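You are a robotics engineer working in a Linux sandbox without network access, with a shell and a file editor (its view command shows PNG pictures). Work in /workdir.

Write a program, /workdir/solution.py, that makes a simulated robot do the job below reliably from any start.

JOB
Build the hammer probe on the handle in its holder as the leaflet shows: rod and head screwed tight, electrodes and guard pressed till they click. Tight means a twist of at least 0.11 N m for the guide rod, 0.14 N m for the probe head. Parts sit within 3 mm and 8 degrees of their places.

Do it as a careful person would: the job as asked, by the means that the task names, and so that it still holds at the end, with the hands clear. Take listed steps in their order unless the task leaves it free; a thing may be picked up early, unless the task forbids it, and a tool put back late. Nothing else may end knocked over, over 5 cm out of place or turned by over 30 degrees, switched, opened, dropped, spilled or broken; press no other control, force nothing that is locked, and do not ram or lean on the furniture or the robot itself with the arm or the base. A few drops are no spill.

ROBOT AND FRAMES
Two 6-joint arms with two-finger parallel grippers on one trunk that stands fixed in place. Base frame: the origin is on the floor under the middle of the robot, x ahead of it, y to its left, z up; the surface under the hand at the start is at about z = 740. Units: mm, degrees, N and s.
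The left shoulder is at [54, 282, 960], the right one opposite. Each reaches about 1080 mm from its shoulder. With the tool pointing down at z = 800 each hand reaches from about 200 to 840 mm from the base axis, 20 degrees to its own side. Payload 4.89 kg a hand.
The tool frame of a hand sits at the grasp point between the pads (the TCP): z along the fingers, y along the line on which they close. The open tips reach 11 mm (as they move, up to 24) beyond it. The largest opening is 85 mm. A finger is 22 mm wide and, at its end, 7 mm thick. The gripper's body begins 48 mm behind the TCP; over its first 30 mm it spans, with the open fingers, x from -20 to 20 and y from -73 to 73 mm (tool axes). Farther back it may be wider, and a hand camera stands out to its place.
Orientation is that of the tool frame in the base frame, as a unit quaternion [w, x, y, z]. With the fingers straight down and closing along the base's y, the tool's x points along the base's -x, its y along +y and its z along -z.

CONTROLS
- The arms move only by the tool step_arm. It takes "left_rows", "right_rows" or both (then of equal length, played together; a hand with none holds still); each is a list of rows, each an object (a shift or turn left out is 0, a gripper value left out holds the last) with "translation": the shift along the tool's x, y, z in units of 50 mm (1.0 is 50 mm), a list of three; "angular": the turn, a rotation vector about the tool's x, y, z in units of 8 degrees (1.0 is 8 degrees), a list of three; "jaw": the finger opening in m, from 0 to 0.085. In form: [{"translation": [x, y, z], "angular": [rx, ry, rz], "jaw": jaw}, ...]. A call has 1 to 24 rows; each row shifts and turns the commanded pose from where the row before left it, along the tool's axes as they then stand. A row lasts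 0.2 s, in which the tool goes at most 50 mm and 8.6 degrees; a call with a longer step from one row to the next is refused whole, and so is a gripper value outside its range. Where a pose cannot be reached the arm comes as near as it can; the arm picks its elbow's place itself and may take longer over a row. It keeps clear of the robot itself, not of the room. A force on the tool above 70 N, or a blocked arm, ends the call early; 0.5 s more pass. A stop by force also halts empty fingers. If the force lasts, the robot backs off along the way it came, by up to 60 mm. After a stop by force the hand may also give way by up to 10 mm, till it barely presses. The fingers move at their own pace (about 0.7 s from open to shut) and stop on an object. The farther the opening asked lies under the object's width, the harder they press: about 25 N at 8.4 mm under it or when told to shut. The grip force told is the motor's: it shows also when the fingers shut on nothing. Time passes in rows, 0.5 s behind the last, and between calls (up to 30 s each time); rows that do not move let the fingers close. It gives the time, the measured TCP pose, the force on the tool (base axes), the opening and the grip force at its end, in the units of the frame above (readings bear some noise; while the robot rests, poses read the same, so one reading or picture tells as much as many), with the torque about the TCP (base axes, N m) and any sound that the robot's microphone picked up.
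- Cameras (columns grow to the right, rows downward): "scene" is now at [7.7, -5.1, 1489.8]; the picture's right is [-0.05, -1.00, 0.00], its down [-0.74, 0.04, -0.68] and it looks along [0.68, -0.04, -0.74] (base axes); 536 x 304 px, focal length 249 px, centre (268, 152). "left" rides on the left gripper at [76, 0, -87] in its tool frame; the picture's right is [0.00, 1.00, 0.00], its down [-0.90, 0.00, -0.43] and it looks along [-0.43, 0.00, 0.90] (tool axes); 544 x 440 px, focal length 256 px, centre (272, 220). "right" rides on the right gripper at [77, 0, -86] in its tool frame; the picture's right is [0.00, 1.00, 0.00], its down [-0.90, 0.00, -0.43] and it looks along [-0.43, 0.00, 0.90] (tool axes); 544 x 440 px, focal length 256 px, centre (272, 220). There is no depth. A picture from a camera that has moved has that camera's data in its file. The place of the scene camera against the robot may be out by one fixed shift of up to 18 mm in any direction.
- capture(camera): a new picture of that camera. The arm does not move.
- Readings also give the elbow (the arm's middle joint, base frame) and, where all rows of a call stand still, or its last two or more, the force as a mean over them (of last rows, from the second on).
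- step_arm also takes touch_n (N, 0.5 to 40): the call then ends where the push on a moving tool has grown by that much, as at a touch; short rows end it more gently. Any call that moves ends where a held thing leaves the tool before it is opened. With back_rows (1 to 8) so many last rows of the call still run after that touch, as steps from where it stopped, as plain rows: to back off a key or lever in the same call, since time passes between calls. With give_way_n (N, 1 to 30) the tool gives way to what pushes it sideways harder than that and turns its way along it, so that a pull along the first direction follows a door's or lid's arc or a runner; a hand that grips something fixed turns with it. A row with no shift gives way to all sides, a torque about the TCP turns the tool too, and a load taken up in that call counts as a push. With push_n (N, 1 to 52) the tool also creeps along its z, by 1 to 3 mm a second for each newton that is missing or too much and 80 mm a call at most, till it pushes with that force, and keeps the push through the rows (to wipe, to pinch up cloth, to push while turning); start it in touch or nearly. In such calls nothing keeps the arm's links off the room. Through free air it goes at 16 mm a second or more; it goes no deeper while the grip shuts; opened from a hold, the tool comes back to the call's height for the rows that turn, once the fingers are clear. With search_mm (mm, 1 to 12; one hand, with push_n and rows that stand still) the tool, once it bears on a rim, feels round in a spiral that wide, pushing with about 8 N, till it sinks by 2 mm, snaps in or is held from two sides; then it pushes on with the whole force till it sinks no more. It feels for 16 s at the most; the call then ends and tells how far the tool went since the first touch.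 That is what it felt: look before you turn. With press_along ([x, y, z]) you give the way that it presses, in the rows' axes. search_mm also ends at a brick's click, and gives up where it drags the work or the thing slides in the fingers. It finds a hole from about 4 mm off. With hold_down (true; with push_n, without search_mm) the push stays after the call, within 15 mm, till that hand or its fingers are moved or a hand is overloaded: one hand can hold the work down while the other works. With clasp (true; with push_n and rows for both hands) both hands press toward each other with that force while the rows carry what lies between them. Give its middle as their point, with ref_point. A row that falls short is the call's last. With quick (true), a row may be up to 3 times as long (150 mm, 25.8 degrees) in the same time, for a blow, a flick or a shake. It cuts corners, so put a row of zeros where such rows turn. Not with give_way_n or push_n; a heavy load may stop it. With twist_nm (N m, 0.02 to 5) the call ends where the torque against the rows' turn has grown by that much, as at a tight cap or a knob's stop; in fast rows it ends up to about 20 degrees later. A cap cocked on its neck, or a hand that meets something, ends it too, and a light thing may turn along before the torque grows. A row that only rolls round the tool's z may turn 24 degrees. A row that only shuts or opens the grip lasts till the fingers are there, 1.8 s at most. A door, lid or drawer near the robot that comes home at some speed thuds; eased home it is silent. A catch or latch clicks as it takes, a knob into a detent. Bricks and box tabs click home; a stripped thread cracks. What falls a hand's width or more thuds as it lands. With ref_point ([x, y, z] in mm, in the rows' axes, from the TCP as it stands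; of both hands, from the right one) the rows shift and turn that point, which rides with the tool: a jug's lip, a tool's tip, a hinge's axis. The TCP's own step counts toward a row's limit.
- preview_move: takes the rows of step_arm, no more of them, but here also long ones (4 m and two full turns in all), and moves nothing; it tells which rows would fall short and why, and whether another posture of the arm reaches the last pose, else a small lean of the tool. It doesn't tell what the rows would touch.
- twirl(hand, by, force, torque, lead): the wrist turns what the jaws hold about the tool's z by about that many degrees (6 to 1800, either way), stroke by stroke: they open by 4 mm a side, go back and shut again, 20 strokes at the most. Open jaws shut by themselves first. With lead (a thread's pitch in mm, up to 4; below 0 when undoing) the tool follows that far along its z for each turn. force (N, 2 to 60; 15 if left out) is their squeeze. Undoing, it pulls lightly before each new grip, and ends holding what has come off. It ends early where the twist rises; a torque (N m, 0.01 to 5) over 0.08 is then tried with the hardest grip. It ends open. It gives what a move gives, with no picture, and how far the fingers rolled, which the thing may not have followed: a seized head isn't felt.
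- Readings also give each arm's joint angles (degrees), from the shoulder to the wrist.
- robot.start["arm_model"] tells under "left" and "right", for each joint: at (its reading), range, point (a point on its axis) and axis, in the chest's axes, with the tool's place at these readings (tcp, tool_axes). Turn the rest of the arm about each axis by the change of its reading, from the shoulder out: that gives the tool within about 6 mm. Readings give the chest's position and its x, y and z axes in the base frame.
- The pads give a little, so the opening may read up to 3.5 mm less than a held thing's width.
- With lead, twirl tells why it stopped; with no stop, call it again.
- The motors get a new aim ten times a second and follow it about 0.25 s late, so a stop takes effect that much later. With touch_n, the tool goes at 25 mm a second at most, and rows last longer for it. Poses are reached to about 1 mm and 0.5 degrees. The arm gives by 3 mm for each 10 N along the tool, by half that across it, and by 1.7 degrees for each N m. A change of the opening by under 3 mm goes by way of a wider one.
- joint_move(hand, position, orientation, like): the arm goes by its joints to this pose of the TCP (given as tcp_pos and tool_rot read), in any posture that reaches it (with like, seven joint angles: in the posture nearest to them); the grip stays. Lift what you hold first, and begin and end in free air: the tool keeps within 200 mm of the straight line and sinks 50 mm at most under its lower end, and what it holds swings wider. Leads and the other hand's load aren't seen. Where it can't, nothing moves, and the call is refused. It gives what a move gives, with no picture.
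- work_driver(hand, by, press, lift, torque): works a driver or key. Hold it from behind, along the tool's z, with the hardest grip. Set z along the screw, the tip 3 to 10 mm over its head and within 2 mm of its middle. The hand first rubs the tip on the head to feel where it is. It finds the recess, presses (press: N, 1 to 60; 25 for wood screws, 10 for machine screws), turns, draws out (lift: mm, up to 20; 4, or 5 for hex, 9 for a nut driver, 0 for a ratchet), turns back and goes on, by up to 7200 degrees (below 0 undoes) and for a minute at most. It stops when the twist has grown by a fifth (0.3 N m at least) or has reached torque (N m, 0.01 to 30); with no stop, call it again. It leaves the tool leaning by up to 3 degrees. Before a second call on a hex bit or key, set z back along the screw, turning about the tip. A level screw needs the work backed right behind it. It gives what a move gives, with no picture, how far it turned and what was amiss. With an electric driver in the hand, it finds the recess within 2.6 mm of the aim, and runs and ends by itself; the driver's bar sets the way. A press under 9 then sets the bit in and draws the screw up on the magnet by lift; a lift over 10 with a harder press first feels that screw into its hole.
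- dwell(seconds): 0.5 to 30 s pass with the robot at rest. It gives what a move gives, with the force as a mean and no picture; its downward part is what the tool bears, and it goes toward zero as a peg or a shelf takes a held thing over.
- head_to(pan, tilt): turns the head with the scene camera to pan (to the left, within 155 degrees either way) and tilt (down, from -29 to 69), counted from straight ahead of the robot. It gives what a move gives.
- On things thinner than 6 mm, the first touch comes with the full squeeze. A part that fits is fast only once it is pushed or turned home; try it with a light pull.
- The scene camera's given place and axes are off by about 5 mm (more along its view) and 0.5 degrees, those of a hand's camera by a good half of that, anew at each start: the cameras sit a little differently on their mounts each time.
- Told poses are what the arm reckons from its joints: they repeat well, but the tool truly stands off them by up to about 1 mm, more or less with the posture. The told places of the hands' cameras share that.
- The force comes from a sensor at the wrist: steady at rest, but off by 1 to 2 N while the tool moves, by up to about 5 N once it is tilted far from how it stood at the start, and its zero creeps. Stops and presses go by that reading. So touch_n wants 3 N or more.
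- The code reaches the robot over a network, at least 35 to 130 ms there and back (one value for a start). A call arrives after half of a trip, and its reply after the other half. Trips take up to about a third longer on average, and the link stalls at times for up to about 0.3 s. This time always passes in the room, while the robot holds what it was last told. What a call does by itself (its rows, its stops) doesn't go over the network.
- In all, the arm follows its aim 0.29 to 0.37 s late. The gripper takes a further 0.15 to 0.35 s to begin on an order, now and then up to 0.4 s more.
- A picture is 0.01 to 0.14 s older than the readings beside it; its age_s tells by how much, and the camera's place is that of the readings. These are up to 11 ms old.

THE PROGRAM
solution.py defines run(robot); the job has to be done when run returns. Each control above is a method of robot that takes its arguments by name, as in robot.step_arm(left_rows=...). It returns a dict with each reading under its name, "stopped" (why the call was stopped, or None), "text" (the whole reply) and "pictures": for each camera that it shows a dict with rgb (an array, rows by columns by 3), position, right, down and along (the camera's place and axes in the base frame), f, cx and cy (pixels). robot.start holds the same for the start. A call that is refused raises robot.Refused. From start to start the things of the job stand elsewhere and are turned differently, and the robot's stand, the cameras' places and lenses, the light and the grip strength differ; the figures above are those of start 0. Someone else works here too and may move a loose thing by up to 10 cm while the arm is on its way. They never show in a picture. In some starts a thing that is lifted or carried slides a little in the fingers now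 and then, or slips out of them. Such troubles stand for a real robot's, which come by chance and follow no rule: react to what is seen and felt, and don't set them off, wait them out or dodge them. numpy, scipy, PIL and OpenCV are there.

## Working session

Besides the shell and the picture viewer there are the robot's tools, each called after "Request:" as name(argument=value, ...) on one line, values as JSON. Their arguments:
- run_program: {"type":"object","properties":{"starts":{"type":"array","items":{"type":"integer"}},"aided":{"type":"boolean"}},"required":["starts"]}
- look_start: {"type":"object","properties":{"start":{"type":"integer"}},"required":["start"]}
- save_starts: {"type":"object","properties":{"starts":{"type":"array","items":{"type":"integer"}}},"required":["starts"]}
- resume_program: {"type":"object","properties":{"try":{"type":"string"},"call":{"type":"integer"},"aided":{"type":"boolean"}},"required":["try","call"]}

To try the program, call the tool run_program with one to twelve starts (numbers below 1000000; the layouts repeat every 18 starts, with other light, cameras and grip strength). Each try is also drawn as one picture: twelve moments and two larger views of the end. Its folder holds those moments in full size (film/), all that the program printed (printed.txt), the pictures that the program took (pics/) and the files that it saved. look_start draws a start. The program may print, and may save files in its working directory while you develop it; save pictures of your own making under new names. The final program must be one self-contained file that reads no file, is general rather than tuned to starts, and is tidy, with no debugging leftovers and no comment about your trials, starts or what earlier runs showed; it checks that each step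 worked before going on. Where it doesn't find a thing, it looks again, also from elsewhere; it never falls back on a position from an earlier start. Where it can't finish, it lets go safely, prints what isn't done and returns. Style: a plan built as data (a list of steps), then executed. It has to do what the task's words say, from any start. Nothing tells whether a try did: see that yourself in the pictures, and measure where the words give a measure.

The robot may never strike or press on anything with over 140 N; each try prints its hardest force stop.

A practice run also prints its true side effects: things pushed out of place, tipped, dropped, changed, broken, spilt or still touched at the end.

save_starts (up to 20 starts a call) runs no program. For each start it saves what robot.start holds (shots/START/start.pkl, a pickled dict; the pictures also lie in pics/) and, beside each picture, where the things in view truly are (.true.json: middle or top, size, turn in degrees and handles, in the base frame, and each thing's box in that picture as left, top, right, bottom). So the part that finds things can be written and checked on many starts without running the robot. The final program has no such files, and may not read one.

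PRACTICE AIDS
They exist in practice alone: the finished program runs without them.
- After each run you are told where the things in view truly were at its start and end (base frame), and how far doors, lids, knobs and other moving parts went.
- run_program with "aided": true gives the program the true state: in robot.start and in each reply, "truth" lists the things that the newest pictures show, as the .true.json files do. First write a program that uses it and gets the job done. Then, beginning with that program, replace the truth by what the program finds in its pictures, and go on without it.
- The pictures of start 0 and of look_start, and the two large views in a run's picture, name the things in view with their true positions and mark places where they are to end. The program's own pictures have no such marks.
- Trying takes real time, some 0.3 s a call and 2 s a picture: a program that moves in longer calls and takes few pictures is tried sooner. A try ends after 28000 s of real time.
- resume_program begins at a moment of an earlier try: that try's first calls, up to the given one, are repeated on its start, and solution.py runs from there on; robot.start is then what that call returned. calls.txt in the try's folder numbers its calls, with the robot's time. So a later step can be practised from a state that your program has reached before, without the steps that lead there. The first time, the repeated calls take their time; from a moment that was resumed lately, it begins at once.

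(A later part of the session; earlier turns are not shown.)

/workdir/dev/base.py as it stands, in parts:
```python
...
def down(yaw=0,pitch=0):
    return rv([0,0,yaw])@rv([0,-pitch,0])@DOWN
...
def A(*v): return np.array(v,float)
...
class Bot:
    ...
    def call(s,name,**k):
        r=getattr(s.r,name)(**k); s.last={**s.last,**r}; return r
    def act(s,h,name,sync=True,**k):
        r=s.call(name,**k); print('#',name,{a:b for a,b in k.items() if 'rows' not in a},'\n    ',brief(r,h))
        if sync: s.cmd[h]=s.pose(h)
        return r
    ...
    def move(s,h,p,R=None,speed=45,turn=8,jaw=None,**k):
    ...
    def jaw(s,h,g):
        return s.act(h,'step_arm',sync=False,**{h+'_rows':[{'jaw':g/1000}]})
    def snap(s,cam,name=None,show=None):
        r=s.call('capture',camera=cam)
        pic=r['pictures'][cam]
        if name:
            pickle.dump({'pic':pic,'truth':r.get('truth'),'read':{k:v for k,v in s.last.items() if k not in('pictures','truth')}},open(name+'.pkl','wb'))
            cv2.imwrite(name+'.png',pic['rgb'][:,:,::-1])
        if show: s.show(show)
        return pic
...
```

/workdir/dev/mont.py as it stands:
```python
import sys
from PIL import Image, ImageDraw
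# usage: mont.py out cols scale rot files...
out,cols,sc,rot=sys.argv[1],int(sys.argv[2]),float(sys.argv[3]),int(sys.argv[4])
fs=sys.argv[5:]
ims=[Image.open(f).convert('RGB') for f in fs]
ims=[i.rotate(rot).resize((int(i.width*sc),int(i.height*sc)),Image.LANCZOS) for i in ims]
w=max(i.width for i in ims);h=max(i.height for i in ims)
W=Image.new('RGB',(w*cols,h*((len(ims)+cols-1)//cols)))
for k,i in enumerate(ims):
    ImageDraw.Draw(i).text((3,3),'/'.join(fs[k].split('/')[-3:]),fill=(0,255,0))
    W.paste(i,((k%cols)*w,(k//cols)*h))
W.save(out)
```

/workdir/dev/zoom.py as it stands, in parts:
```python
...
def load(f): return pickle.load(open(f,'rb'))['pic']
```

View /workdir/pics/m.png

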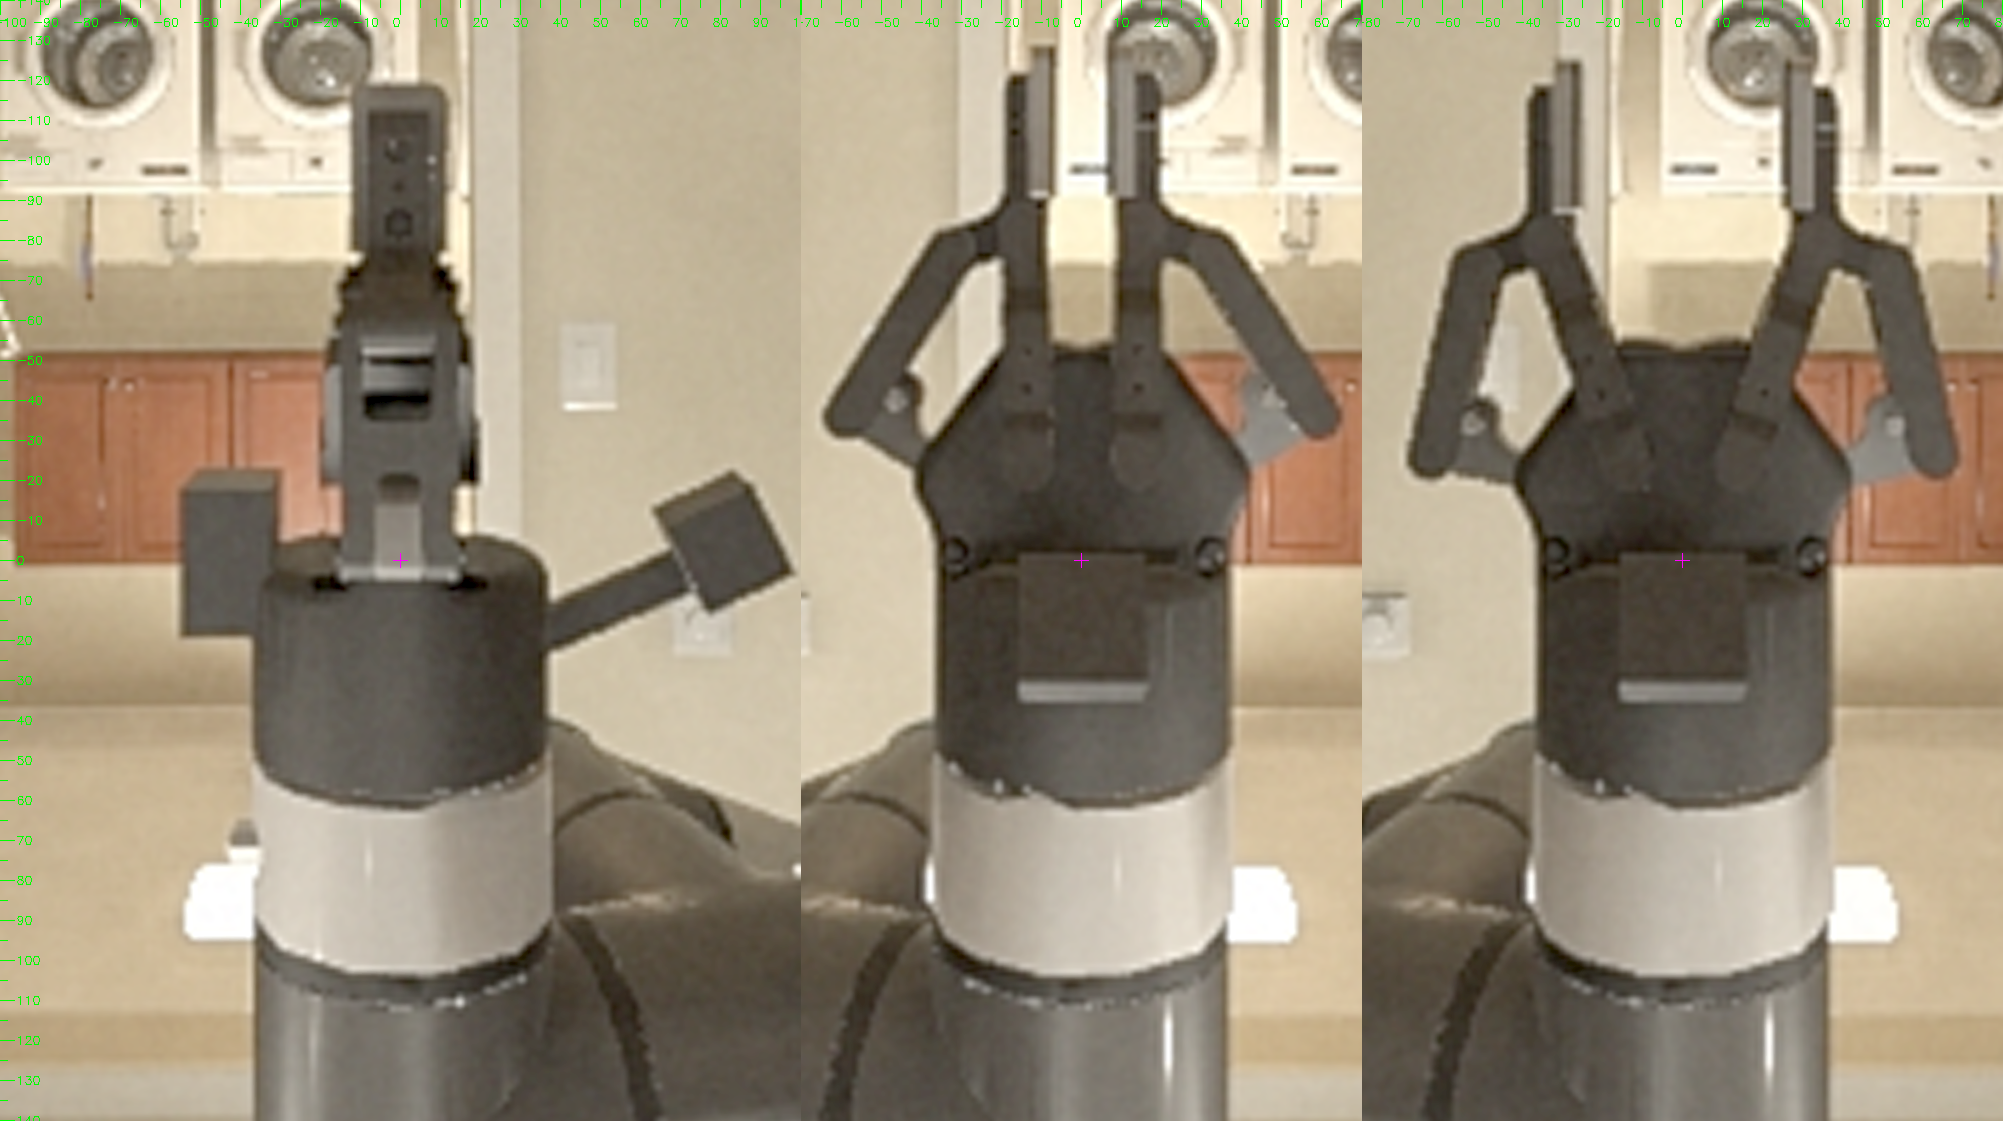

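```bash
cd /workdir
cat > dev/e6.py <<'EOF'
import time
def run(robot):
    b=Bot(robot)
    h='right'
    H=A(710,30,827)
    b.move(h,H+A(0,-60,190),down(0))
    RL=down(-60,50)
    g=A(710,30,812)-RL[:,2]*12
    b.move('left',g-RL[:,2]*60+A(0,0,80),RL,jaw=55)
    b.move('left',g-RL[:,2]*60,RL)
    b.snap('left','a0')
    b.move('left',g,RL,speed=15)
    b.jaw('left',0)
    b.snap('left','a1','handle')
    b.move(h,H+A(0,0,108+25),down(150))
    b.snap('left','a2','handle rod');b.snap('right','a3','handle rod')
    b.move(h,H+A(0,0,108+4),down(150))
    b.move(h,H+A(0,0,108-10),speed=2,touch_n=5)
    b.snap('left','a4','handle rod')
    for i in range(2):
        b.act(h,'step_arm',right_rows=[{'angular':[0,0,2.5]}]*7,push_n=5,twist_nm=0.1)
        b.snap(h,'a5%d'%i,'rod handle')
    for i in range(3):
        t=time.time()
        r=b.act(h,'twirl',hand=h,by=1080,force=15,torque=0.16,lead=1.5)
        print('real',time.time()-t, r['left_ft_force'],r['left_ft_torque'])
        b.snap('left','a6%d'%i,'rod handle')
        if r['stopped'] or float(r['fingers rolled'])<1000: break
EOF
cat dev/base.py dev/e6.py > solution.py; cat runs/007_start0/calls.txt | sed -n 17,21p
```

```text
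17 19.1 s step_arm
18 19.2 s capture
19 22.6 s step_arm
20 24.5 s step_arm
21 24.6 s capture
```

Request:
resume_program(try="runs/007_start0", call=20, aided=true)

```text
start 0: the program ran to its end; ended at 107 s after 19 calls; force stops 0; side effects: hp handle is still touched; picture: runs/009_start0/film.png
truly, at the start (base frame, mm): rubber buffer middle [520.0, 53.0, 755.0], turned -22.0 degrees; rubber buffer middle [744.0, -243.0, 755.0], turned -27.0 degrees; slide weight middle [783.0, 93.0, 780.0], turned 144.0 degrees; guide rod middle [589.0, 193.0, 771.0], turned 0.0 degrees; probe head middle [763.0, 162.0, 763.0], turned 96.0 degrees; electrode middle [800.0, 27.0, 771.0], turned 33.0 degrees; electrode middle [588.0, -78.0, 771.0], turned 41.0 degrees; electrode guard middle [864.0, 56.0, 774.0], turned -30.0 degrees; folded teal t-shirt middle [623.0, -408.0, 771.0], turned -89.0 degrees; folded teal t-shirt middle [617.0, -403.0, 750.0], turned -91.0 degrees; probe handle middle [710.0, 30.0, 788.0], turned -90.0 degrees; red long-sleeved top middle [750.0, 448.0, 768.0], its own corners (two of the hem, then the upper outer ends) [[763.0, 364.0, 744.0], [719.0, 373.0, 741.0], [677.0, 452.0, 755.0], [748.0, 508.0, 755.0]], the middle of its top edge [669.0, 469.0, 753.0], 15% lying open; hammer probe parts board middle [680.0, 30.0, 761.0], turned -90.0 degrees; yellow t-shirt middle [843.0, -395.0, 769.0], its own corners (two of the hem, then the upper outer ends) [[892.0, -415.0, 742.0], [826.0, -410.0, 741.0], [758.0, -416.0, 741.0], [909.0, -357.0, 741.0]], the middle of its top edge [789.0, -380.0, 762.0], 20% lying open
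truly, at the end (base frame, mm): rubber buffer middle [520.0, 53.0, 755.0], turned -22.0 degrees; rubber buffer middle [744.0, -243.0, 755.0], turned -27.0 degrees; slide weight middle [783.0, 93.0, 780.0], turned 144.0 degrees; guide rod middle [710.0, 30.0, 888.0], turned -28.0 degrees; probe head middle [763.0, 162.0, 763.0], turned 96.0 degrees; electrode middle [800.0, 27.0, 771.0], turned 33.0 degrees; electrode middle [588.0, -78.0, 771.0], turned 41.0 degrees; electrode guard middle [864.0, 56.0, 774.0], turned -30.0 degrees; probe handle middle [710.0, 30.0, 788.0], turned -90.0 degrees; hammer probe parts board middle [680.0, 30.0, 761.0], turned -90.0 degrees; hammer probe leaflet middle [1039.0, 2.0, 873.0], turned -87.0 degrees; red long-sleeved top middle [750.0, 448.0, 768.0], its own corners (two of the hem, then the upper outer ends) [[763.0, 364.0, 744.0], [719.0, 373.0, 741.0], [677.0, 452.0, 755.0], [748.0, 508.0, 755.0]], the middle of its top edge [669.0, 469.0, 753.0], 15% lying open
[705.4  38.  819.7] err [-0.2 -0.5 -0.2] ang [-0.01 -0.16 -0.08] F [-1.2, 0.1, 0.0] gap 55.2 
# step_arm {} 
     t: 33.1 | tcp_pos: [705.6, 37.5, 819.4] | ft_force: [-0.8, -0.6, 0.6] | mean force: [-1.1, -0.16, 0.13] | ft_torque: [-0.02, -0.11, 0.14] | finger_gap: 31.5 | grip_force: 25.0
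   TRUE probe handle [710.0, 30.0, 788.0] -90.0 0 [749.0, 827.0] {}
move right [710.  30. 960.] err [ 0.2 -0.5 -0.6] ang [ 0.    0.   -0.16] F [-0.1, -0.8, -1.3] gap 9.5 
   TRUE guide rod [710.0, 30.0, 915.0] 71.0 0 [848.0, 982.0] {}
   TRUE probe handle [710.0, 30.0, 788.0] -90.0 0 [749.0, 827.0] {}
   TRUE guide rod [710.0, 30.0, 915.0] 71.0 0 [848.0, 982.0] {}
   TRUE probe handle [710.0, 30.0, 788.0] -90.0 0 [749.0, 827.0] {}
move right [710.  30. 939.] err [ 0.3 -0.3 -0.1] ang [ 0.    0.   -0.27] F [0.1, -0.3, -1.5] gap 9.5 
STOP t: 40.5 | tcp_pos: [710.2, 29.8, 937.8] | ft_force: [-0.2, 0.0, 0.3] | ft_torque: [0.02, -0.12, 0.02] | finger_gap: 9.5 | grip_force: 24.3 | stopped in row 4 (right hand): the force on the tool changed by as much as was asked; the commanded pose now lies on the row's line, as far along as the tool got
move right [710.  30. 925.] err [ 0.2 -0.2 12.8] ang [ 0.08 -0.14 -0.27] F [-0.2, 0.0, 0.3] gap 9.5 
   TRUE guide rod [710.0, 30.0, 893.0] 71.0 0 [826.0, 960.0] {}
   TRUE probe handle [710.0, 30.0, 788.0] -90.0 0 [749.0, 827.0] {}
# step_arm {'push_n': 5, 'twist_nm': 0.1} 
     t: 43.0 | tcp_pos: [709.8, 29.7, 936.9] | ft_force: [-0.5, -0.2, 3.7] | ft_torque: [0.0, 0.0, 0.03] | finger_gap: 9.5 | grip_force: 25.4
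   TRUE guide rod [710.0, 30.0, 892.0] -69.0 0 [825.0, 959.0] {}
   TRUE probe handle [710.0, 30.0, 788.0] -90.0 0 [749.0, 827.0] {}
# step_arm {'push_n': 5, 'twist_nm': 0.1} 
     t: 45.3 | tcp_pos: [710.3, 29.7, 936.6] | ft_force: [0.0, -0.2, 2.5] | ft_torque: [-0.02, 0.02, 0.03] | finger_gap: 9.5 | grip_force: 25.1
   TRUE guide rod [710.0, 30.0, 892.0] 151.0 0 [825.0, 959.0] {}
   TRUE probe handle [710.0, 30.0, 788.0] -90.0 0 [749.0, 827.0] {}
# twirl {'hand': 'right', 'by': 1080, 'force': 15, 'torque': 0.16, 'lead': 1.5} 
     t: 106.7 | tcp_pos: [710.5, 29.5, 934.2] | ft_force: [0.3, -0.7, -0.2] | mean force: [0.14, -0.67, -0.24] | ft_torque: [0.08, 0.04, 0.01] | finger_gap: 16.0 | grip_force: 0.2 | fingers rolled: 900.0 | strokes: 6
real 160.15776705741882 [-1.2, -0.3, 0.4] [-0.07, -0.12, 0.16]
   TRUE guide rod [710.0, 30.0, 888.0] -28.0 0 [821.0, 955.0] {}
   TRUE probe handle [710.0, 30.0, 788.0] -90.0 0 [749.0, 827.0] {}
```

```bash
cd /workdir; d=runs/009_start0; head -8 $d/printed.txt; cat $d/calls.txt | tail -20; python3 - <<'EOF'
import pickle
D=pickle.load(open('runs/009_start0/a60.pkl','rb'))
print({k:v for k,v in D['read'].items() if k not in ('arm_model',) and not k.startswith(('left_','chest'))})
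EOF
python3 dev/mont.py pics/m.png 3 1.1 180 $d/a{0,1,2,3,4,60}.png
```

```text
move right [ 710.  -30. 1017.] err [ 0.  -1.   0.2] ang [ 0.11 -0.11  0.  ] F [-0.1, 0.0, -2.0] gap 9.5 
move left [682.4  77.8 938.3] err [-0.1  0.1 -0.5] ang [ 0.25 -0.14  0.03] F [-1.2, -0.6, -0.3] gap 55.2 
move left [682.4  77.8 858.3] err [ 0.5 -0.6 -0.2] ang [-0.1  -0.23  0.03] F [-1.3, -0.3, 0.0] gap 55.2 
move left [705.4  38.  819.7] err [-0.2 -0.5 -0.2] ang [-0.01 -0.16 -0.08] F [-1.2, 0.1, 0.0] gap 55.2 
# step_arm {} 
     t: 33.1 | tcp_pos: [705.6, 37.5, 819.4] | ft_force: [-0.8, -0.6, 0.6] | mean force: [-1.1, -0.16, 0.13] | ft_torque: [-0.02, -0.11, 0.14] | finger_gap: 31.5 | grip_force: 25.0
   TRUE probe handle [710.0, 30.0, 788.0] -90.0 0 [749.0, 827.0] {}
move right [710.  30. 960.] err [ 0.2 -0.5 -0.6] ang [ 0.    0.   -0.16] F [-0.1, -0.8, -1.3] gap 9.5 
20 24.5 s step_arm
21 25.7 s step_arm
22 28.5 s step_arm
23 29.6 s step_arm
24 29.7 s capture
25 31.5 s step_arm
26 33.1 s step_arm
27 33.2 s capture
28 37.8 s step_arm
29 38.0 s capture
30 38.1 s capture
31 39.1 s step_arm
32 40.5 s step_arm
33 40.6 s capture
34 43.0 s step_arm
35 43.1 s capture
36 45.3 s step_arm
37 45.4 s capture
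38 106.7 s twirl
39 106.8 s capture
{'stopped': None, 'text': 'taken', 't': 106.7, 'right_tcp_pos': [710.5, 29.5, 934.2], 'right_tool_rot': [-0.001, 0.907, 0.42, -0.006], 'right_ft_force': [0.3, -0.7, -0.2], 'right_ft_torque': [0.08, 0.04, 0.01], 'right_finger_gap': 16.0, 'right_grip_force': 0.2, 'right_joint angles': [24.9, 44.8, 0.0, 57.6, 101.7, 89.9, 155.1], 'right_elbow': [328.9, -288.1, 1262.1], "right joints allow a turn about the tool's z of": [20.0, -330.0], 'head pan, tilt': [-3.1, 47.4], "left joints allow a turn about the tool's z of": [130.0, -210.0], 'taken': '', 'right_mean force': [0.14, -0.67, -0.24], 'stopped in row 4 (right hand)': "the force on the tool changed by as much as was asked; the commanded pose now lies on the row's line, as far along as the tool got", 'fingers rolled': 900.0, 'strokes': 6}
```

View /workdir/pics/m.png

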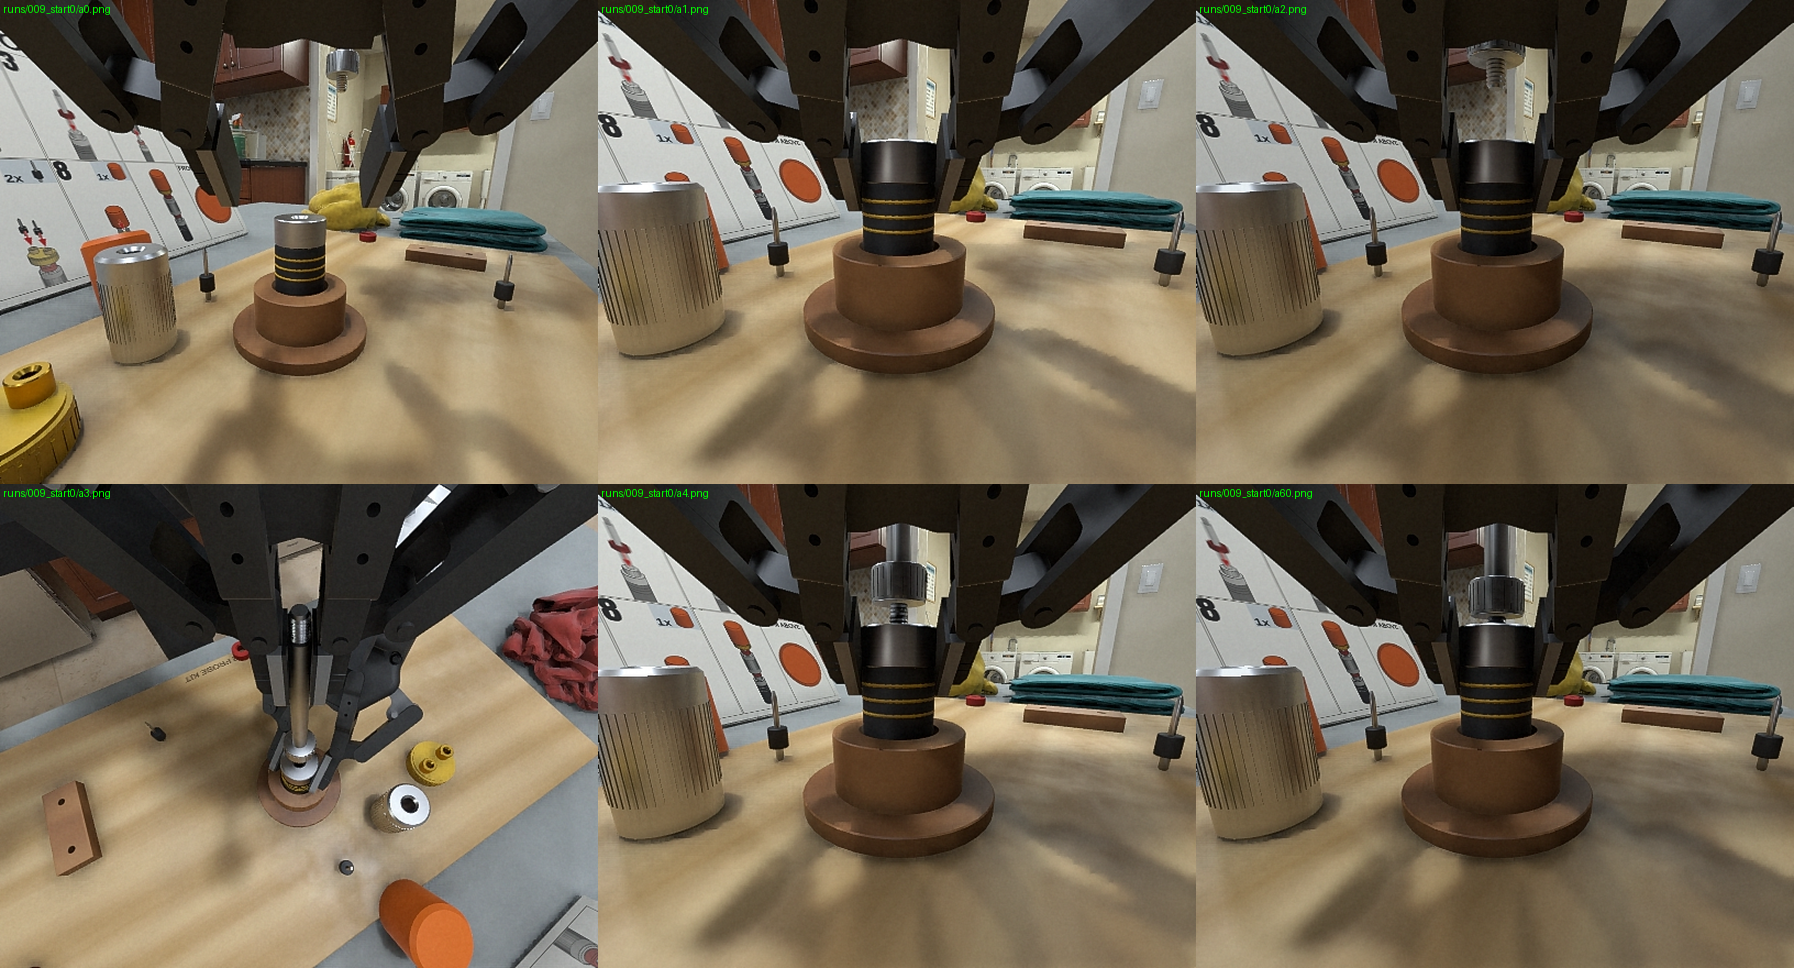

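```bash
cd /workdir
cat > dev/e7.py <<'EOF'
import time
def run(robot):
    b=Bot(robot)
    h='right'
    def st(tag):
        r=b.last; print(tag,'t',r['t'],'real',round(time.time()-t0),'j6',r['right_joint angles'][6],r['right_tcp_pos'],'F',r['right_ft_force'],'T',r['right_ft_torque'],'LT',r['left_ft_torque'],r['right_finger_gap'],r['stopped'] and r['stopped'][:60])
    t0=time.time()
    for i in range(2):
        j=b.last['right_joint angles'][6]
        allow=b.last["right joints allow a turn about the tool's z of"]
        print(allow)
        n=int(abs(min(allow)+10)/24)
        b.call('step_arm',right_rows=[{'angular':[0,0,-3],'jaw':0.018}]*n); st('back')
        b.call('step_arm',right_rows=[{'jaw':0}]); st('shut')
        b.call('step_arm',right_rows=[{'angular':[0,0,3],'translation':[0,0,0.1/50]}]*13,twist_nm=0.08); st('turn')
        b.snap('left','a%d'%i,'rod handle')
        b.call('step_arm',right_rows=[{'jaw':0.018}]); st('open')
    for i in range(2):
        r=b.act(h,'twirl',hand=h,by=720,force=15,torque=0.16,lead=1.5); st('twirl')
        b.snap('left','b%d'%i,'rod handle')
        if r['stopped']: break
EOF
cat dev/base.py dev/e7.py > solution.py
```

```text
(no output)
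```

Request:
resume_program(try="runs/009_start0", call=38, aided=true)

```text
start 0: the program crashed; ended at 107 s after 0 calls; force stops 0; side effects: hp handle is still touched; picture: runs/010_start0/film.png
truly, at the start (base frame, mm): rubber buffer middle [520.0, 53.0, 755.0], turned -22.0 degrees; rubber buffer middle [744.0, -243.0, 755.0], turned -27.0 degrees; slide weight middle [783.0, 93.0, 780.0], turned 144.0 degrees; guide rod middle [589.0, 193.0, 771.0], turned 0.0 degrees; probe head middle [763.0, 162.0, 763.0], turned 96.0 degrees; electrode middle [800.0, 27.0, 771.0], turned 33.0 degrees; electrode middle [588.0, -78.0, 771.0], turned 41.0 degrees; electrode guard middle [864.0, 56.0, 774.0], turned -30.0 degrees; folded teal t-shirt middle [623.0, -408.0, 771.0], turned -89.0 degrees; folded teal t-shirt middle [617.0, -403.0, 750.0], turned -91.0 degrees; probe handle middle [710.0, 30.0, 788.0], turned -90.0 degrees; red long-sleeved top middle [750.0, 448.0, 768.0], its own corners (two of the hem, then the upper outer ends) [[763.0, 364.0, 744.0], [719.0, 373.0, 741.0], [677.0, 452.0, 755.0], [748.0, 508.0, 755.0]], the middle of its top edge [669.0, 469.0, 753.0], 15% lying open; hammer probe parts board middle [680.0, 30.0, 761.0], turned -90.0 degrees; yellow t-shirt middle [843.0, -395.0, 769.0], its own corners (two of the hem, then the upper outer ends) [[892.0, -415.0, 742.0], [826.0, -410.0, 741.0], [758.0, -416.0, 741.0], [909.0, -357.0, 741.0]], the middle of its top edge [789.0, -380.0, 762.0], 20% lying open
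truly, at the end (base frame, mm): rubber buffer middle [520.0, 53.0, 755.0], turned -22.0 degrees; rubber buffer middle [744.0, -243.0, 755.0], turned -27.0 degrees; slide weight middle [783.0, 93.0, 780.0], turned 144.0 degrees; guide rod middle [710.0, 30.0, 888.0], turned -28.0 degrees; probe head middle [763.0, 162.0, 763.0], turned 96.0 degrees; electrode middle [800.0, 27.0, 771.0], turned 33.0 degrees; electrode middle [588.0, -78.0, 771.0], turned 41.0 degrees; electrode guard middle [864.0, 56.0, 774.0], turned -30.0 degrees; probe handle middle [710.0, 30.0, 788.0], turned -90.0 degrees; hammer probe parts board middle [680.0, 30.0, 761.0], turned -90.0 degrees; hammer probe leaflet middle [1039.0, 2.0, 873.0], turned -87.0 degrees; red long-sleeved top middle [750.0, 448.0, 768.0], its own corners (two of the hem, then the upper outer ends) [[763.0, 364.0, 744.0], [719.0, 373.0, 741.0], [677.0, 452.0, 755.0], [748.0, 508.0, 755.0]], the middle of its top edge [669.0, 469.0, 753.0], 15% lying open
Traceback (most recent call last):
  File "solution.py", line 81, in run
    allow=b.last["right joints allow a turn about the tool's z of"]
          ~~~~~~^^^^^^^^^^^^^^^^^^^^^^^^^^^^^^^^^^^^^^^^^^^^^^^^^^^
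KeyError: "right joints allow a turn about the tool's z of"
```

```bash
cd /workdir; sed -i '/allow=b.last/d; /print(allow)/d; s/n=int(abs(min(allow)+10)\/24)/n=int((j+165)\/24)/' dev/e7.py; cat dev/base.py dev/e7.py > solution.py
```

```text
(no output)
```

Request:
resume_program(try="runs/009_start0", call=38, aided=true)

```text
start 0: the program ran to its end; ended at 280 s after 14 calls; force stops 0; side effects: hp handle is still touched; picture: runs/011_start0/film.png
truly, at the start (base frame, mm): rubber buffer middle [520.0, 53.0, 755.0], turned -22.0 degrees; rubber buffer middle [744.0, -243.0, 755.0], turned -27.0 degrees; slide weight middle [783.0, 93.0, 780.0], turned 144.0 degrees; guide rod middle [589.0, 193.0, 771.0], turned 0.0 degrees; probe head middle [763.0, 162.0, 763.0], turned 96.0 degrees; electrode middle [800.0, 27.0, 771.0], turned 33.0 degrees; electrode middle [588.0, -78.0, 771.0], turned 41.0 degrees; electrode guard middle [864.0, 56.0, 774.0], turned -30.0 degrees; folded teal t-shirt middle [623.0, -408.0, 771.0], turned -89.0 degrees; folded teal t-shirt middle [617.0, -403.0, 750.0], turned -91.0 degrees; probe handle middle [710.0, 30.0, 788.0], turned -90.0 degrees; red long-sleeved top middle [750.0, 448.0, 768.0], its own corners (two of the hem, then the upper outer ends) [[763.0, 364.0, 744.0], [719.0, 373.0, 741.0], [677.0, 452.0, 755.0], [748.0, 508.0, 755.0]], the middle of its top edge [669.0, 469.0, 753.0], 15% lying open; hammer probe parts board middle [680.0, 30.0, 761.0], turned -90.0 degrees; yellow t-shirt middle [843.0, -395.0, 769.0], its own corners (two of the hem, then the upper outer ends) [[892.0, -415.0, 742.0], [826.0, -410.0, 741.0], [758.0, -416.0, 741.0], [909.0, -357.0, 741.0]],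 the middle of its top edge [789.0, -380.0, 762.0], 20% lying open
truly, at the end (base frame, mm): rubber buffer middle [520.0, 53.0, 755.0], turned -22.0 degrees; rubber buffer middle [744.0, -243.0, 755.0], turned -27.0 degrees; slide weight middle [783.0, 93.0, 780.0], turned 144.0 degrees; guide rod middle [710.0, 30.0, 884.0], turned 86.0 degrees; probe head middle [763.0, 162.0, 763.0], turned 96.0 degrees; electrode middle [800.0, 27.0, 771.0], turned 33.0 degrees; electrode middle [588.0, -78.0, 771.0], turned 41.0 degrees; electrode guard middle [864.0, 56.0, 774.0], turned -30.0 degrees; probe handle middle [710.0, 30.0, 788.0], turned -91.0 degrees; hammer probe parts board middle [680.0, 30.0, 761.0], turned -90.0 degrees; hammer probe leaflet middle [1039.0, 2.0, 873.0], turned -87.0 degrees; red long-sleeved top middle [750.0, 448.0, 768.0], its own corners (two of the hem, then the upper outer ends) [[763.0, 364.0, 744.0], [719.0, 373.0, 741.0], [677.0, 452.0, 755.0], [748.0, 508.0, 755.0]], the middle of its top edge [669.0, 469.0, 753.0], 15% lying open
back t 110.6 real 8 j6 -157.1 [710.0, 29.5, 929.0] F [0.2, -0.4, -0.5] T [0.08, 0.05, 0.01] LT [-0.07, -0.13, 0.14] 18.0 None
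shut t 112.0 real 11 j6 -157.0 [710.1, 29.5, 929.1] F [-0.1, -0.6, -0.1] T [0.09, 0.0, 0.0] LT [-0.11, -0.15, 0.15] 10.0 None
turn t 116.9 real 25 j6 155.0 [710.0, 29.7, 928.1] F [-0.1, -0.7, -0.1] T [0.08, 0.1, 0.03] LT [-0.02, -0.1, 0.09] 10.0 None
   TRUE guide rod [710.0, 30.0, 887.0] 20.0 0 [820.0, 954.0] {}
   TRUE probe handle [710.0, 30.0, 788.0] -90.0 0 [749.0, 827.0] {}
open t 118.5 real 29 j6 155.0 [710.0, 29.8, 928.1] F [0.1, -0.4, 0.1] T [0.07, 0.0, 0.02] LT [-0.01, -0.1, 0.14] 18.0 None
back t 122.0 real 37 j6 -157.0 [710.0, 29.6, 927.8] F [-0.1, -0.4, -0.4] T [0.06, -0.04, 0.01] LT [0.0, -0.09, 0.15] 18.0 None
shut t 123.3 real 41 j6 -157.1 [710.0, 29.6, 927.6] F [0.3, 0.6, -0.6] T [0.05, 0.06, 0.01] LT [-0.04, -0.08, 0.13] 10.0 None
turn t 127.5 real 56 j6 155.0 [710.4, 29.8, 926.1] F [-0.6, -0.5, -0.2] T [0.14, -0.05, 0.02] LT [-0.06, -0.09, 0.15] 10.0 None
   TRUE guide rod [710.0, 30.0, 886.0] 69.0 0 [819.0, 953.0] {}
   TRUE probe handle [710.0, 30.0, 788.0] -90.0 0 [749.0, 827.0] {}
open t 129.0 real 60 j6 155.0 [710.2, 29.7, 926.0] F [0.1, -0.6, -0.4] T [0.09, -0.02, 0.0] LT [-0.01, -0.14, 0.22] 18.0 None
# twirl {'hand': 'right', 'by': 720, 'force': 15, 'torque': 0.16, 'lead': 1.5} 
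     t: 203.1 | tcp_pos: [711.9, 28.2, 925.1] | ft_force: [-0.2, -0.4, -0.8] | mean force: [-0.14, -0.49, -0.58] | ft_torque: [0.07, -0.03, 0.01] | finger_gap: 16.0 | grip_force: 0.1 | fingers rolled: 623.0 | strokes: 8
twirl t 203.1 real 261 j6 59.2 [711.9, 28.2, 925.1] F [-0.2, -0.4, -0.8] T [0.07, -0.03, 0.01] LT [-0.08, -0.1, 0.16] 16.0 None
   TRUE guide rod [710.0, 30.0, 884.0] 87.0 0 [817.0, 951.0] {}
   TRUE probe handle [710.0, 30.0, 788.0] -90.0 0 [749.0, 827.0] {}
# twirl {'hand': 'right', 'by': 720, 'force': 15, 'torque': 0.16, 'lead': 1.5} 
     t: 280.0 | tcp_pos: [711.2, 28.9, 923.2] | ft_force: [-0.3, -0.5, -0.2] | mean force: [-0.15, -0.5, -0.49] | ft_torque: [0.08, -0.04, 0.02] | finger_gap: 16.8 | grip_force: 0.0 | fingers rolled: 534.0 | strokes: 10
twirl t 280.0 real 454 j6 56.0 [711.2, 28.9, 923.2] F [-0.3, -0.5, -0.2] T [0.08, -0.04, 0.02] LT [-0.08, -0.1, 0.17] 16.8 None
   TRUE guide rod [710.0, 30.0, 884.0] 86.0 0 [817.0, 951.0] {}
   TRUE probe handle [710.0, 30.0, 788.0] -91.0 0 [749.0, 827.0] {}
```

```bash
cd /workdir; tail -9 runs/011_start0/calls.txt; cat > dev/e8.py <<'EOF'
import time
def run(robot):
    b=Bot(robot)
    h='right'
    def st(tag):
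        r=b.last; print(tag,'t',r['t'],'real',round(time.time()-t0),'j6',r['right_joint angles'][6],r['right_tcp_pos'],'F',r['right_ft_force'],'T',r['right_ft_torque'],'LT',r['left_ft_torque'][2],r['right_finger_gap'],r['right_grip_force'],r['stopped'] and r['stopped'][:60])
    t0=time.time()
    st('start')
    b.move(h,[710,30,924],down(0),turn=8)
    for jaw in (0,0.5):
        b.call('step_arm',right_rows=[{'jaw':jaw/1000}]); st('shut')
        for i in range(5):
            b.call('step_arm',right_rows=[{'angular':[0,0,0.25]}]*2); st('turn')
        for i in range(2):
            b.call('dwell',seconds=0.5); st('dwell')
        b.snap('left','a%d'%i,'rod handle')
        b.call('step_arm',right_rows=[{'jaw':0.018}]); st('open')
    b.call('step_arm',right_rows=[{'jaw':0.0005}]); st('shut')
    for i in range(5):
        b.call('step_arm',right_rows=[{'angular':[0,0,-0.25]}]*2); st('unturn')
    b.snap('left','a%d'%i,'rod handle')
EOF
cat dev/base.py dev/e8.py > solution.py
```

```text
44 122.0 s step_arm
45 123.3 s step_arm
46 127.5 s step_arm
47 127.6 s capture
48 129.0 s step_arm
49 203.1 s twirl
50 203.2 s capture
51 280.0 s twirl
52 280.1 s capture
```

Request:
resume_program(try="runs/011_start0", call=51, aided=true)

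```text
start 0: the program ran to its end; ended at 312 s after 28 calls; force stops 0; side effects: hp handle is still touched; hp rod is still touched; picture: runs/012_start0/film.png
truly, at the start (base frame, mm): rubber buffer middle [520.0, 53.0, 755.0], turned -22.0 degrees; rubber buffer middle [744.0, -243.0, 755.0], turned -27.0 degrees; slide weight middle [783.0, 93.0, 780.0], turned 144.0 degrees; guide rod middle [589.0, 193.0, 771.0], turned 0.0 degrees; probe head middle [763.0, 162.0, 763.0], turned 96.0 degrees; electrode middle [800.0, 27.0, 771.0], turned 33.0 degrees; electrode middle [588.0, -78.0, 771.0], turned 41.0 degrees; electrode guard middle [864.0, 56.0, 774.0], turned -30.0 degrees; folded teal t-shirt middle [623.0, -408.0, 771.0], turned -89.0 degrees; folded teal t-shirt middle [617.0, -403.0, 750.0], turned -91.0 degrees; probe handle middle [710.0, 30.0, 788.0], turned -90.0 degrees; red long-sleeved top middle [750.0, 448.0, 768.0], its own corners (two of the hem, then the upper outer ends) [[763.0, 364.0, 744.0], [719.0, 373.0, 741.0], [677.0, 452.0, 755.0], [748.0, 508.0, 755.0]], the middle of its top edge [669.0, 469.0, 753.0], 15% lying open; hammer probe parts board middle [680.0, 30.0, 761.0], turned -90.0 degrees; yellow t-shirt middle [843.0, -395.0, 769.0], its own corners (two of the hem, then the upper outer ends) [[892.0, -415.0, 742.0], [826.0, -410.0, 741.0], [758.0, -416.0, 741.0], [909.0, -357.0, 741.0]], the middle of its top edge [789.0, -380.0, 762.0], 20% lying open
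truly, at the end (base frame, mm): rubber buffer middle [520.0, 53.0, 755.0], turned -22.0 degrees; rubber buffer middle [744.0, -243.0, 755.0], turned -27.0 degrees; slide weight middle [783.0, 93.0, 780.0], turned 144.0 degrees; guide rod middle [710.0, 30.0, 884.0], turned 86.0 degrees; electrode middle [800.0, 27.0, 771.0], turned 33.0 degrees; electrode middle [588.0, -78.0, 771.0], turned 41.0 degrees; electrode guard middle [864.0, 56.0, 774.0], turned -30.0 degrees; probe handle middle [710.0, 30.0, 788.0], turned -91.0 degrees; hammer probe parts board middle [680.0, 30.0, 761.0], turned -90.0 degrees; hammer probe leaflet middle [1039.0, 2.0, 873.0], turned -87.0 degrees; red long-sleeved top middle [750.0, 448.0, 768.0], its own corners (two of the hem, then the upper outer ends) [[763.0, 364.0, 744.0], [719.0, 373.0, 741.0], [677.0, 452.0, 755.0], [748.0, 508.0, 755.0]], the middle of its top edge [669.0, 469.0, 753.0], 15% lying open
0.1 10.0 24.7 None
dwell t 290.0 real 30 j6 44.8 [710.2, 29.8, 924.0] F [0.7, -1.3, -0.6] T [0.08, -0.02, 0.06] LT 0.11 10.0 24.3 None
dwell t 291.1 real 33 j6 44.8 [710.2, 29.8, 924.0] F [1.0, -1.3, -0.3] T [0.07, 0.02, 0.05] LT 0.11 10.0 25.4 None
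   TRUE guide rod [710.0, 30.0, 884.0] 86.0 0 [817.0, 951.0] {}
   TRUE probe handle [710.0, 30.0, 788.0] -91.0 0 [749.0, 827.0] {}
open t 292.6 real 38 j6 44.8 [710.2, 29.8, 924.0] F [0.0, -0.7, -0.5] T [0.12, 0.01, 0.0] LT 0.17 18.0 0.1 None
shut t 294.2 real 42 j6 44.8 [710.2, 29.7, 924.0] F [0.0, -1.1, -0.3] T [0.11, 0.03, 0.01] LT 0.17 10.0 25.2 None
turn t 295.4 real 45 j6 48.9 [710.0, 30.0, 924.0] F [-0.2, -1.0, 0.1] T [0.03, -0.02, 0.08] LT 0.07 10.0 24.3 None
turn t 296.5 real 49 j6 52.7 [710.1, 29.8, 924.0] F [-0.1, -1.2, -0.3] T [0.1, -0.02, 0.07] LT 0.1 10.0 24.8 None
turn t 297.7 real 52 j6 57.0 [710.1, 30.0, 924.0] F [-0.4, -1.4, -0.6] T [0.08, -0.07, 0.03] LT 0.1 10.0 24.5 None
turn t 298.9 real 55 j6 61.1 [710.3, 30.3, 924.1] F [-0.1, -2.6, -0.1] T [0.0, 0.01, 0.06] LT 0.11 10.0 24.8 None
turn t 300.0 real 59 j6 64.8 [710.2, 29.9, 924.0] F [-0.4, -1.3, -0.7] T [0.14, -0.02, 0.06] LT 0.12 10.0 24.4 None
dwell t 301.2 real 62 j6 64.8 [710.2, 29.8, 924.0] F [-0.2, -1.2, -0.7] T [0.16, 0.0, 0.05] LT 0.12 10.0 24.1 None
dwell t 302.3 real 65 j6 64.8 [710.2, 29.8, 924.0] F [-0.3, -1.2, -0.6] T [0.13, -0.03, 0.05] LT 0.12 10.0 25.2 None
   TRUE guide rod [710.0, 30.0, 884.0] 86.0 0 [817.0, 951.0] {}
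   TRUE probe handle [710.0, 30.0, 788.0] -91.0 0 [749.0, 827.0] {}
open t 304.2 real 70 j6 64.8 [710.2, 29.8, 924.0] F [-0.1, -0.4, -0.5] T [0.07, -0.02, 0.01] LT 0.16 18.0 0.0 None
shut t 305.6 real 73 j6 64.8 [710.1, 29.8, 924.0] F [-0.2, -0.9, -0.6] T [0.06, 0.03, 0.01] LT 0.15 10.0 24.7 None
unturn t 306.8 real 76 j6 61.0 [710.1, 30.1, 924.0] F [-0.8, -1.4, -0.1] T [0.12, -0.02, -0.08] LT 0.23 9.5 24.7 None
unturn t 307.9 real 79 j6 57.2 [709.8, 30.0, 924.0] F [-1.1, -0.6, -0.1] T [0.05, -0.03, -0.07] LT 0.22 10.0 24.4 None
unturn t 309.1 real 82 j6 53.1 [709.9, 30.2, 924.0] F [-1.8, -0.7, -0.5] T [0.08, 0.1, -0.06] LT 0.21 10.0 24.6 None
unturn t 310.5 real 86 j6 49.0 [709.8, 30.0, 924.0] F [-0.6, -0.8, -0.2] T [0.11, -0.03, -0.03] LT 0.25 10.0 24.4 None
unturn t 311.6 real 89 j6 45.1 [710.1, 30.0, 924.0] F [-1.5, -0.4, -0.1] T [0.07, -0.03, -0.03] LT 0.21 10.0 24.9 None
   TRUE guide rod [710.0, 30.0, 884.0] 86.0 0 [817.0, 951.0] {}
   TRUE probe handle [710.0, 30.0, 788.0] -91.0 0 [749.0, 827.0] {}
```

```bash
cd /workdir
cat > dev/e9.py <<'EOF'
import time
def run(robot):
    b=Bot(robot)
    h='right'
    def st(tag):
        r=b.last; print(tag,'t',r['t'],'real',round(time.time()-t0),r['right_tcp_pos'],'F',r['right_ft_force'],'T',r['right_ft_torque'],'LT',r['left_ft_torque'][2],r['right_finger_gap'],r['right_grip_force'],r['stopped'] and r['stopped'][:60],[(k,v) for k,v in r.items() if 'sound' in k or 'hear' in k])
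    t0=time.time()
    b.move(h,[710,30,1020],down(60),jaw=45)
    b.jaw('left',55)
    RL=down(-85,50)
    g=A(710,30,802)-RL[:,2]*15
    b.move('left',g,RL,speed=10,turn=4)
    b.jaw('left',0)
    RR=down(105,50)
    C=A(710,30,842)
    g=C-RR[:,2]*16
    b.move(h,g-RR[:,2]*70+A(0,-20,80),RR)
    b.move(h,g-RR[:,2]*60,RR)
    b.snap(h,'a0')
    b.move(h,g,RR,speed=15); st('at')
    b.call('step_arm',right_rows=[{'jaw':0}]); st('shut')
    b.snap(h,'a1');b.snap('left','a2','rod handle')
    yaw=105
    for i in range(14):
        yaw-=2 if i<6 else 5
        RR=down(yaw,50)
        rows=b.rows(h,C-RR[:,2]*16,RR); b.cmd[h]=(C-RR[:,2]*16,RR)
        r=b.call('step_arm',right_rows=rows); st('yaw %d'%yaw)
        if i%3==2: b.snap('left',None,'rod handle')
    print(r['text'])
EOF
cat dev/base.py dev/e9.py > solution.py
```

```text
(no output)
```

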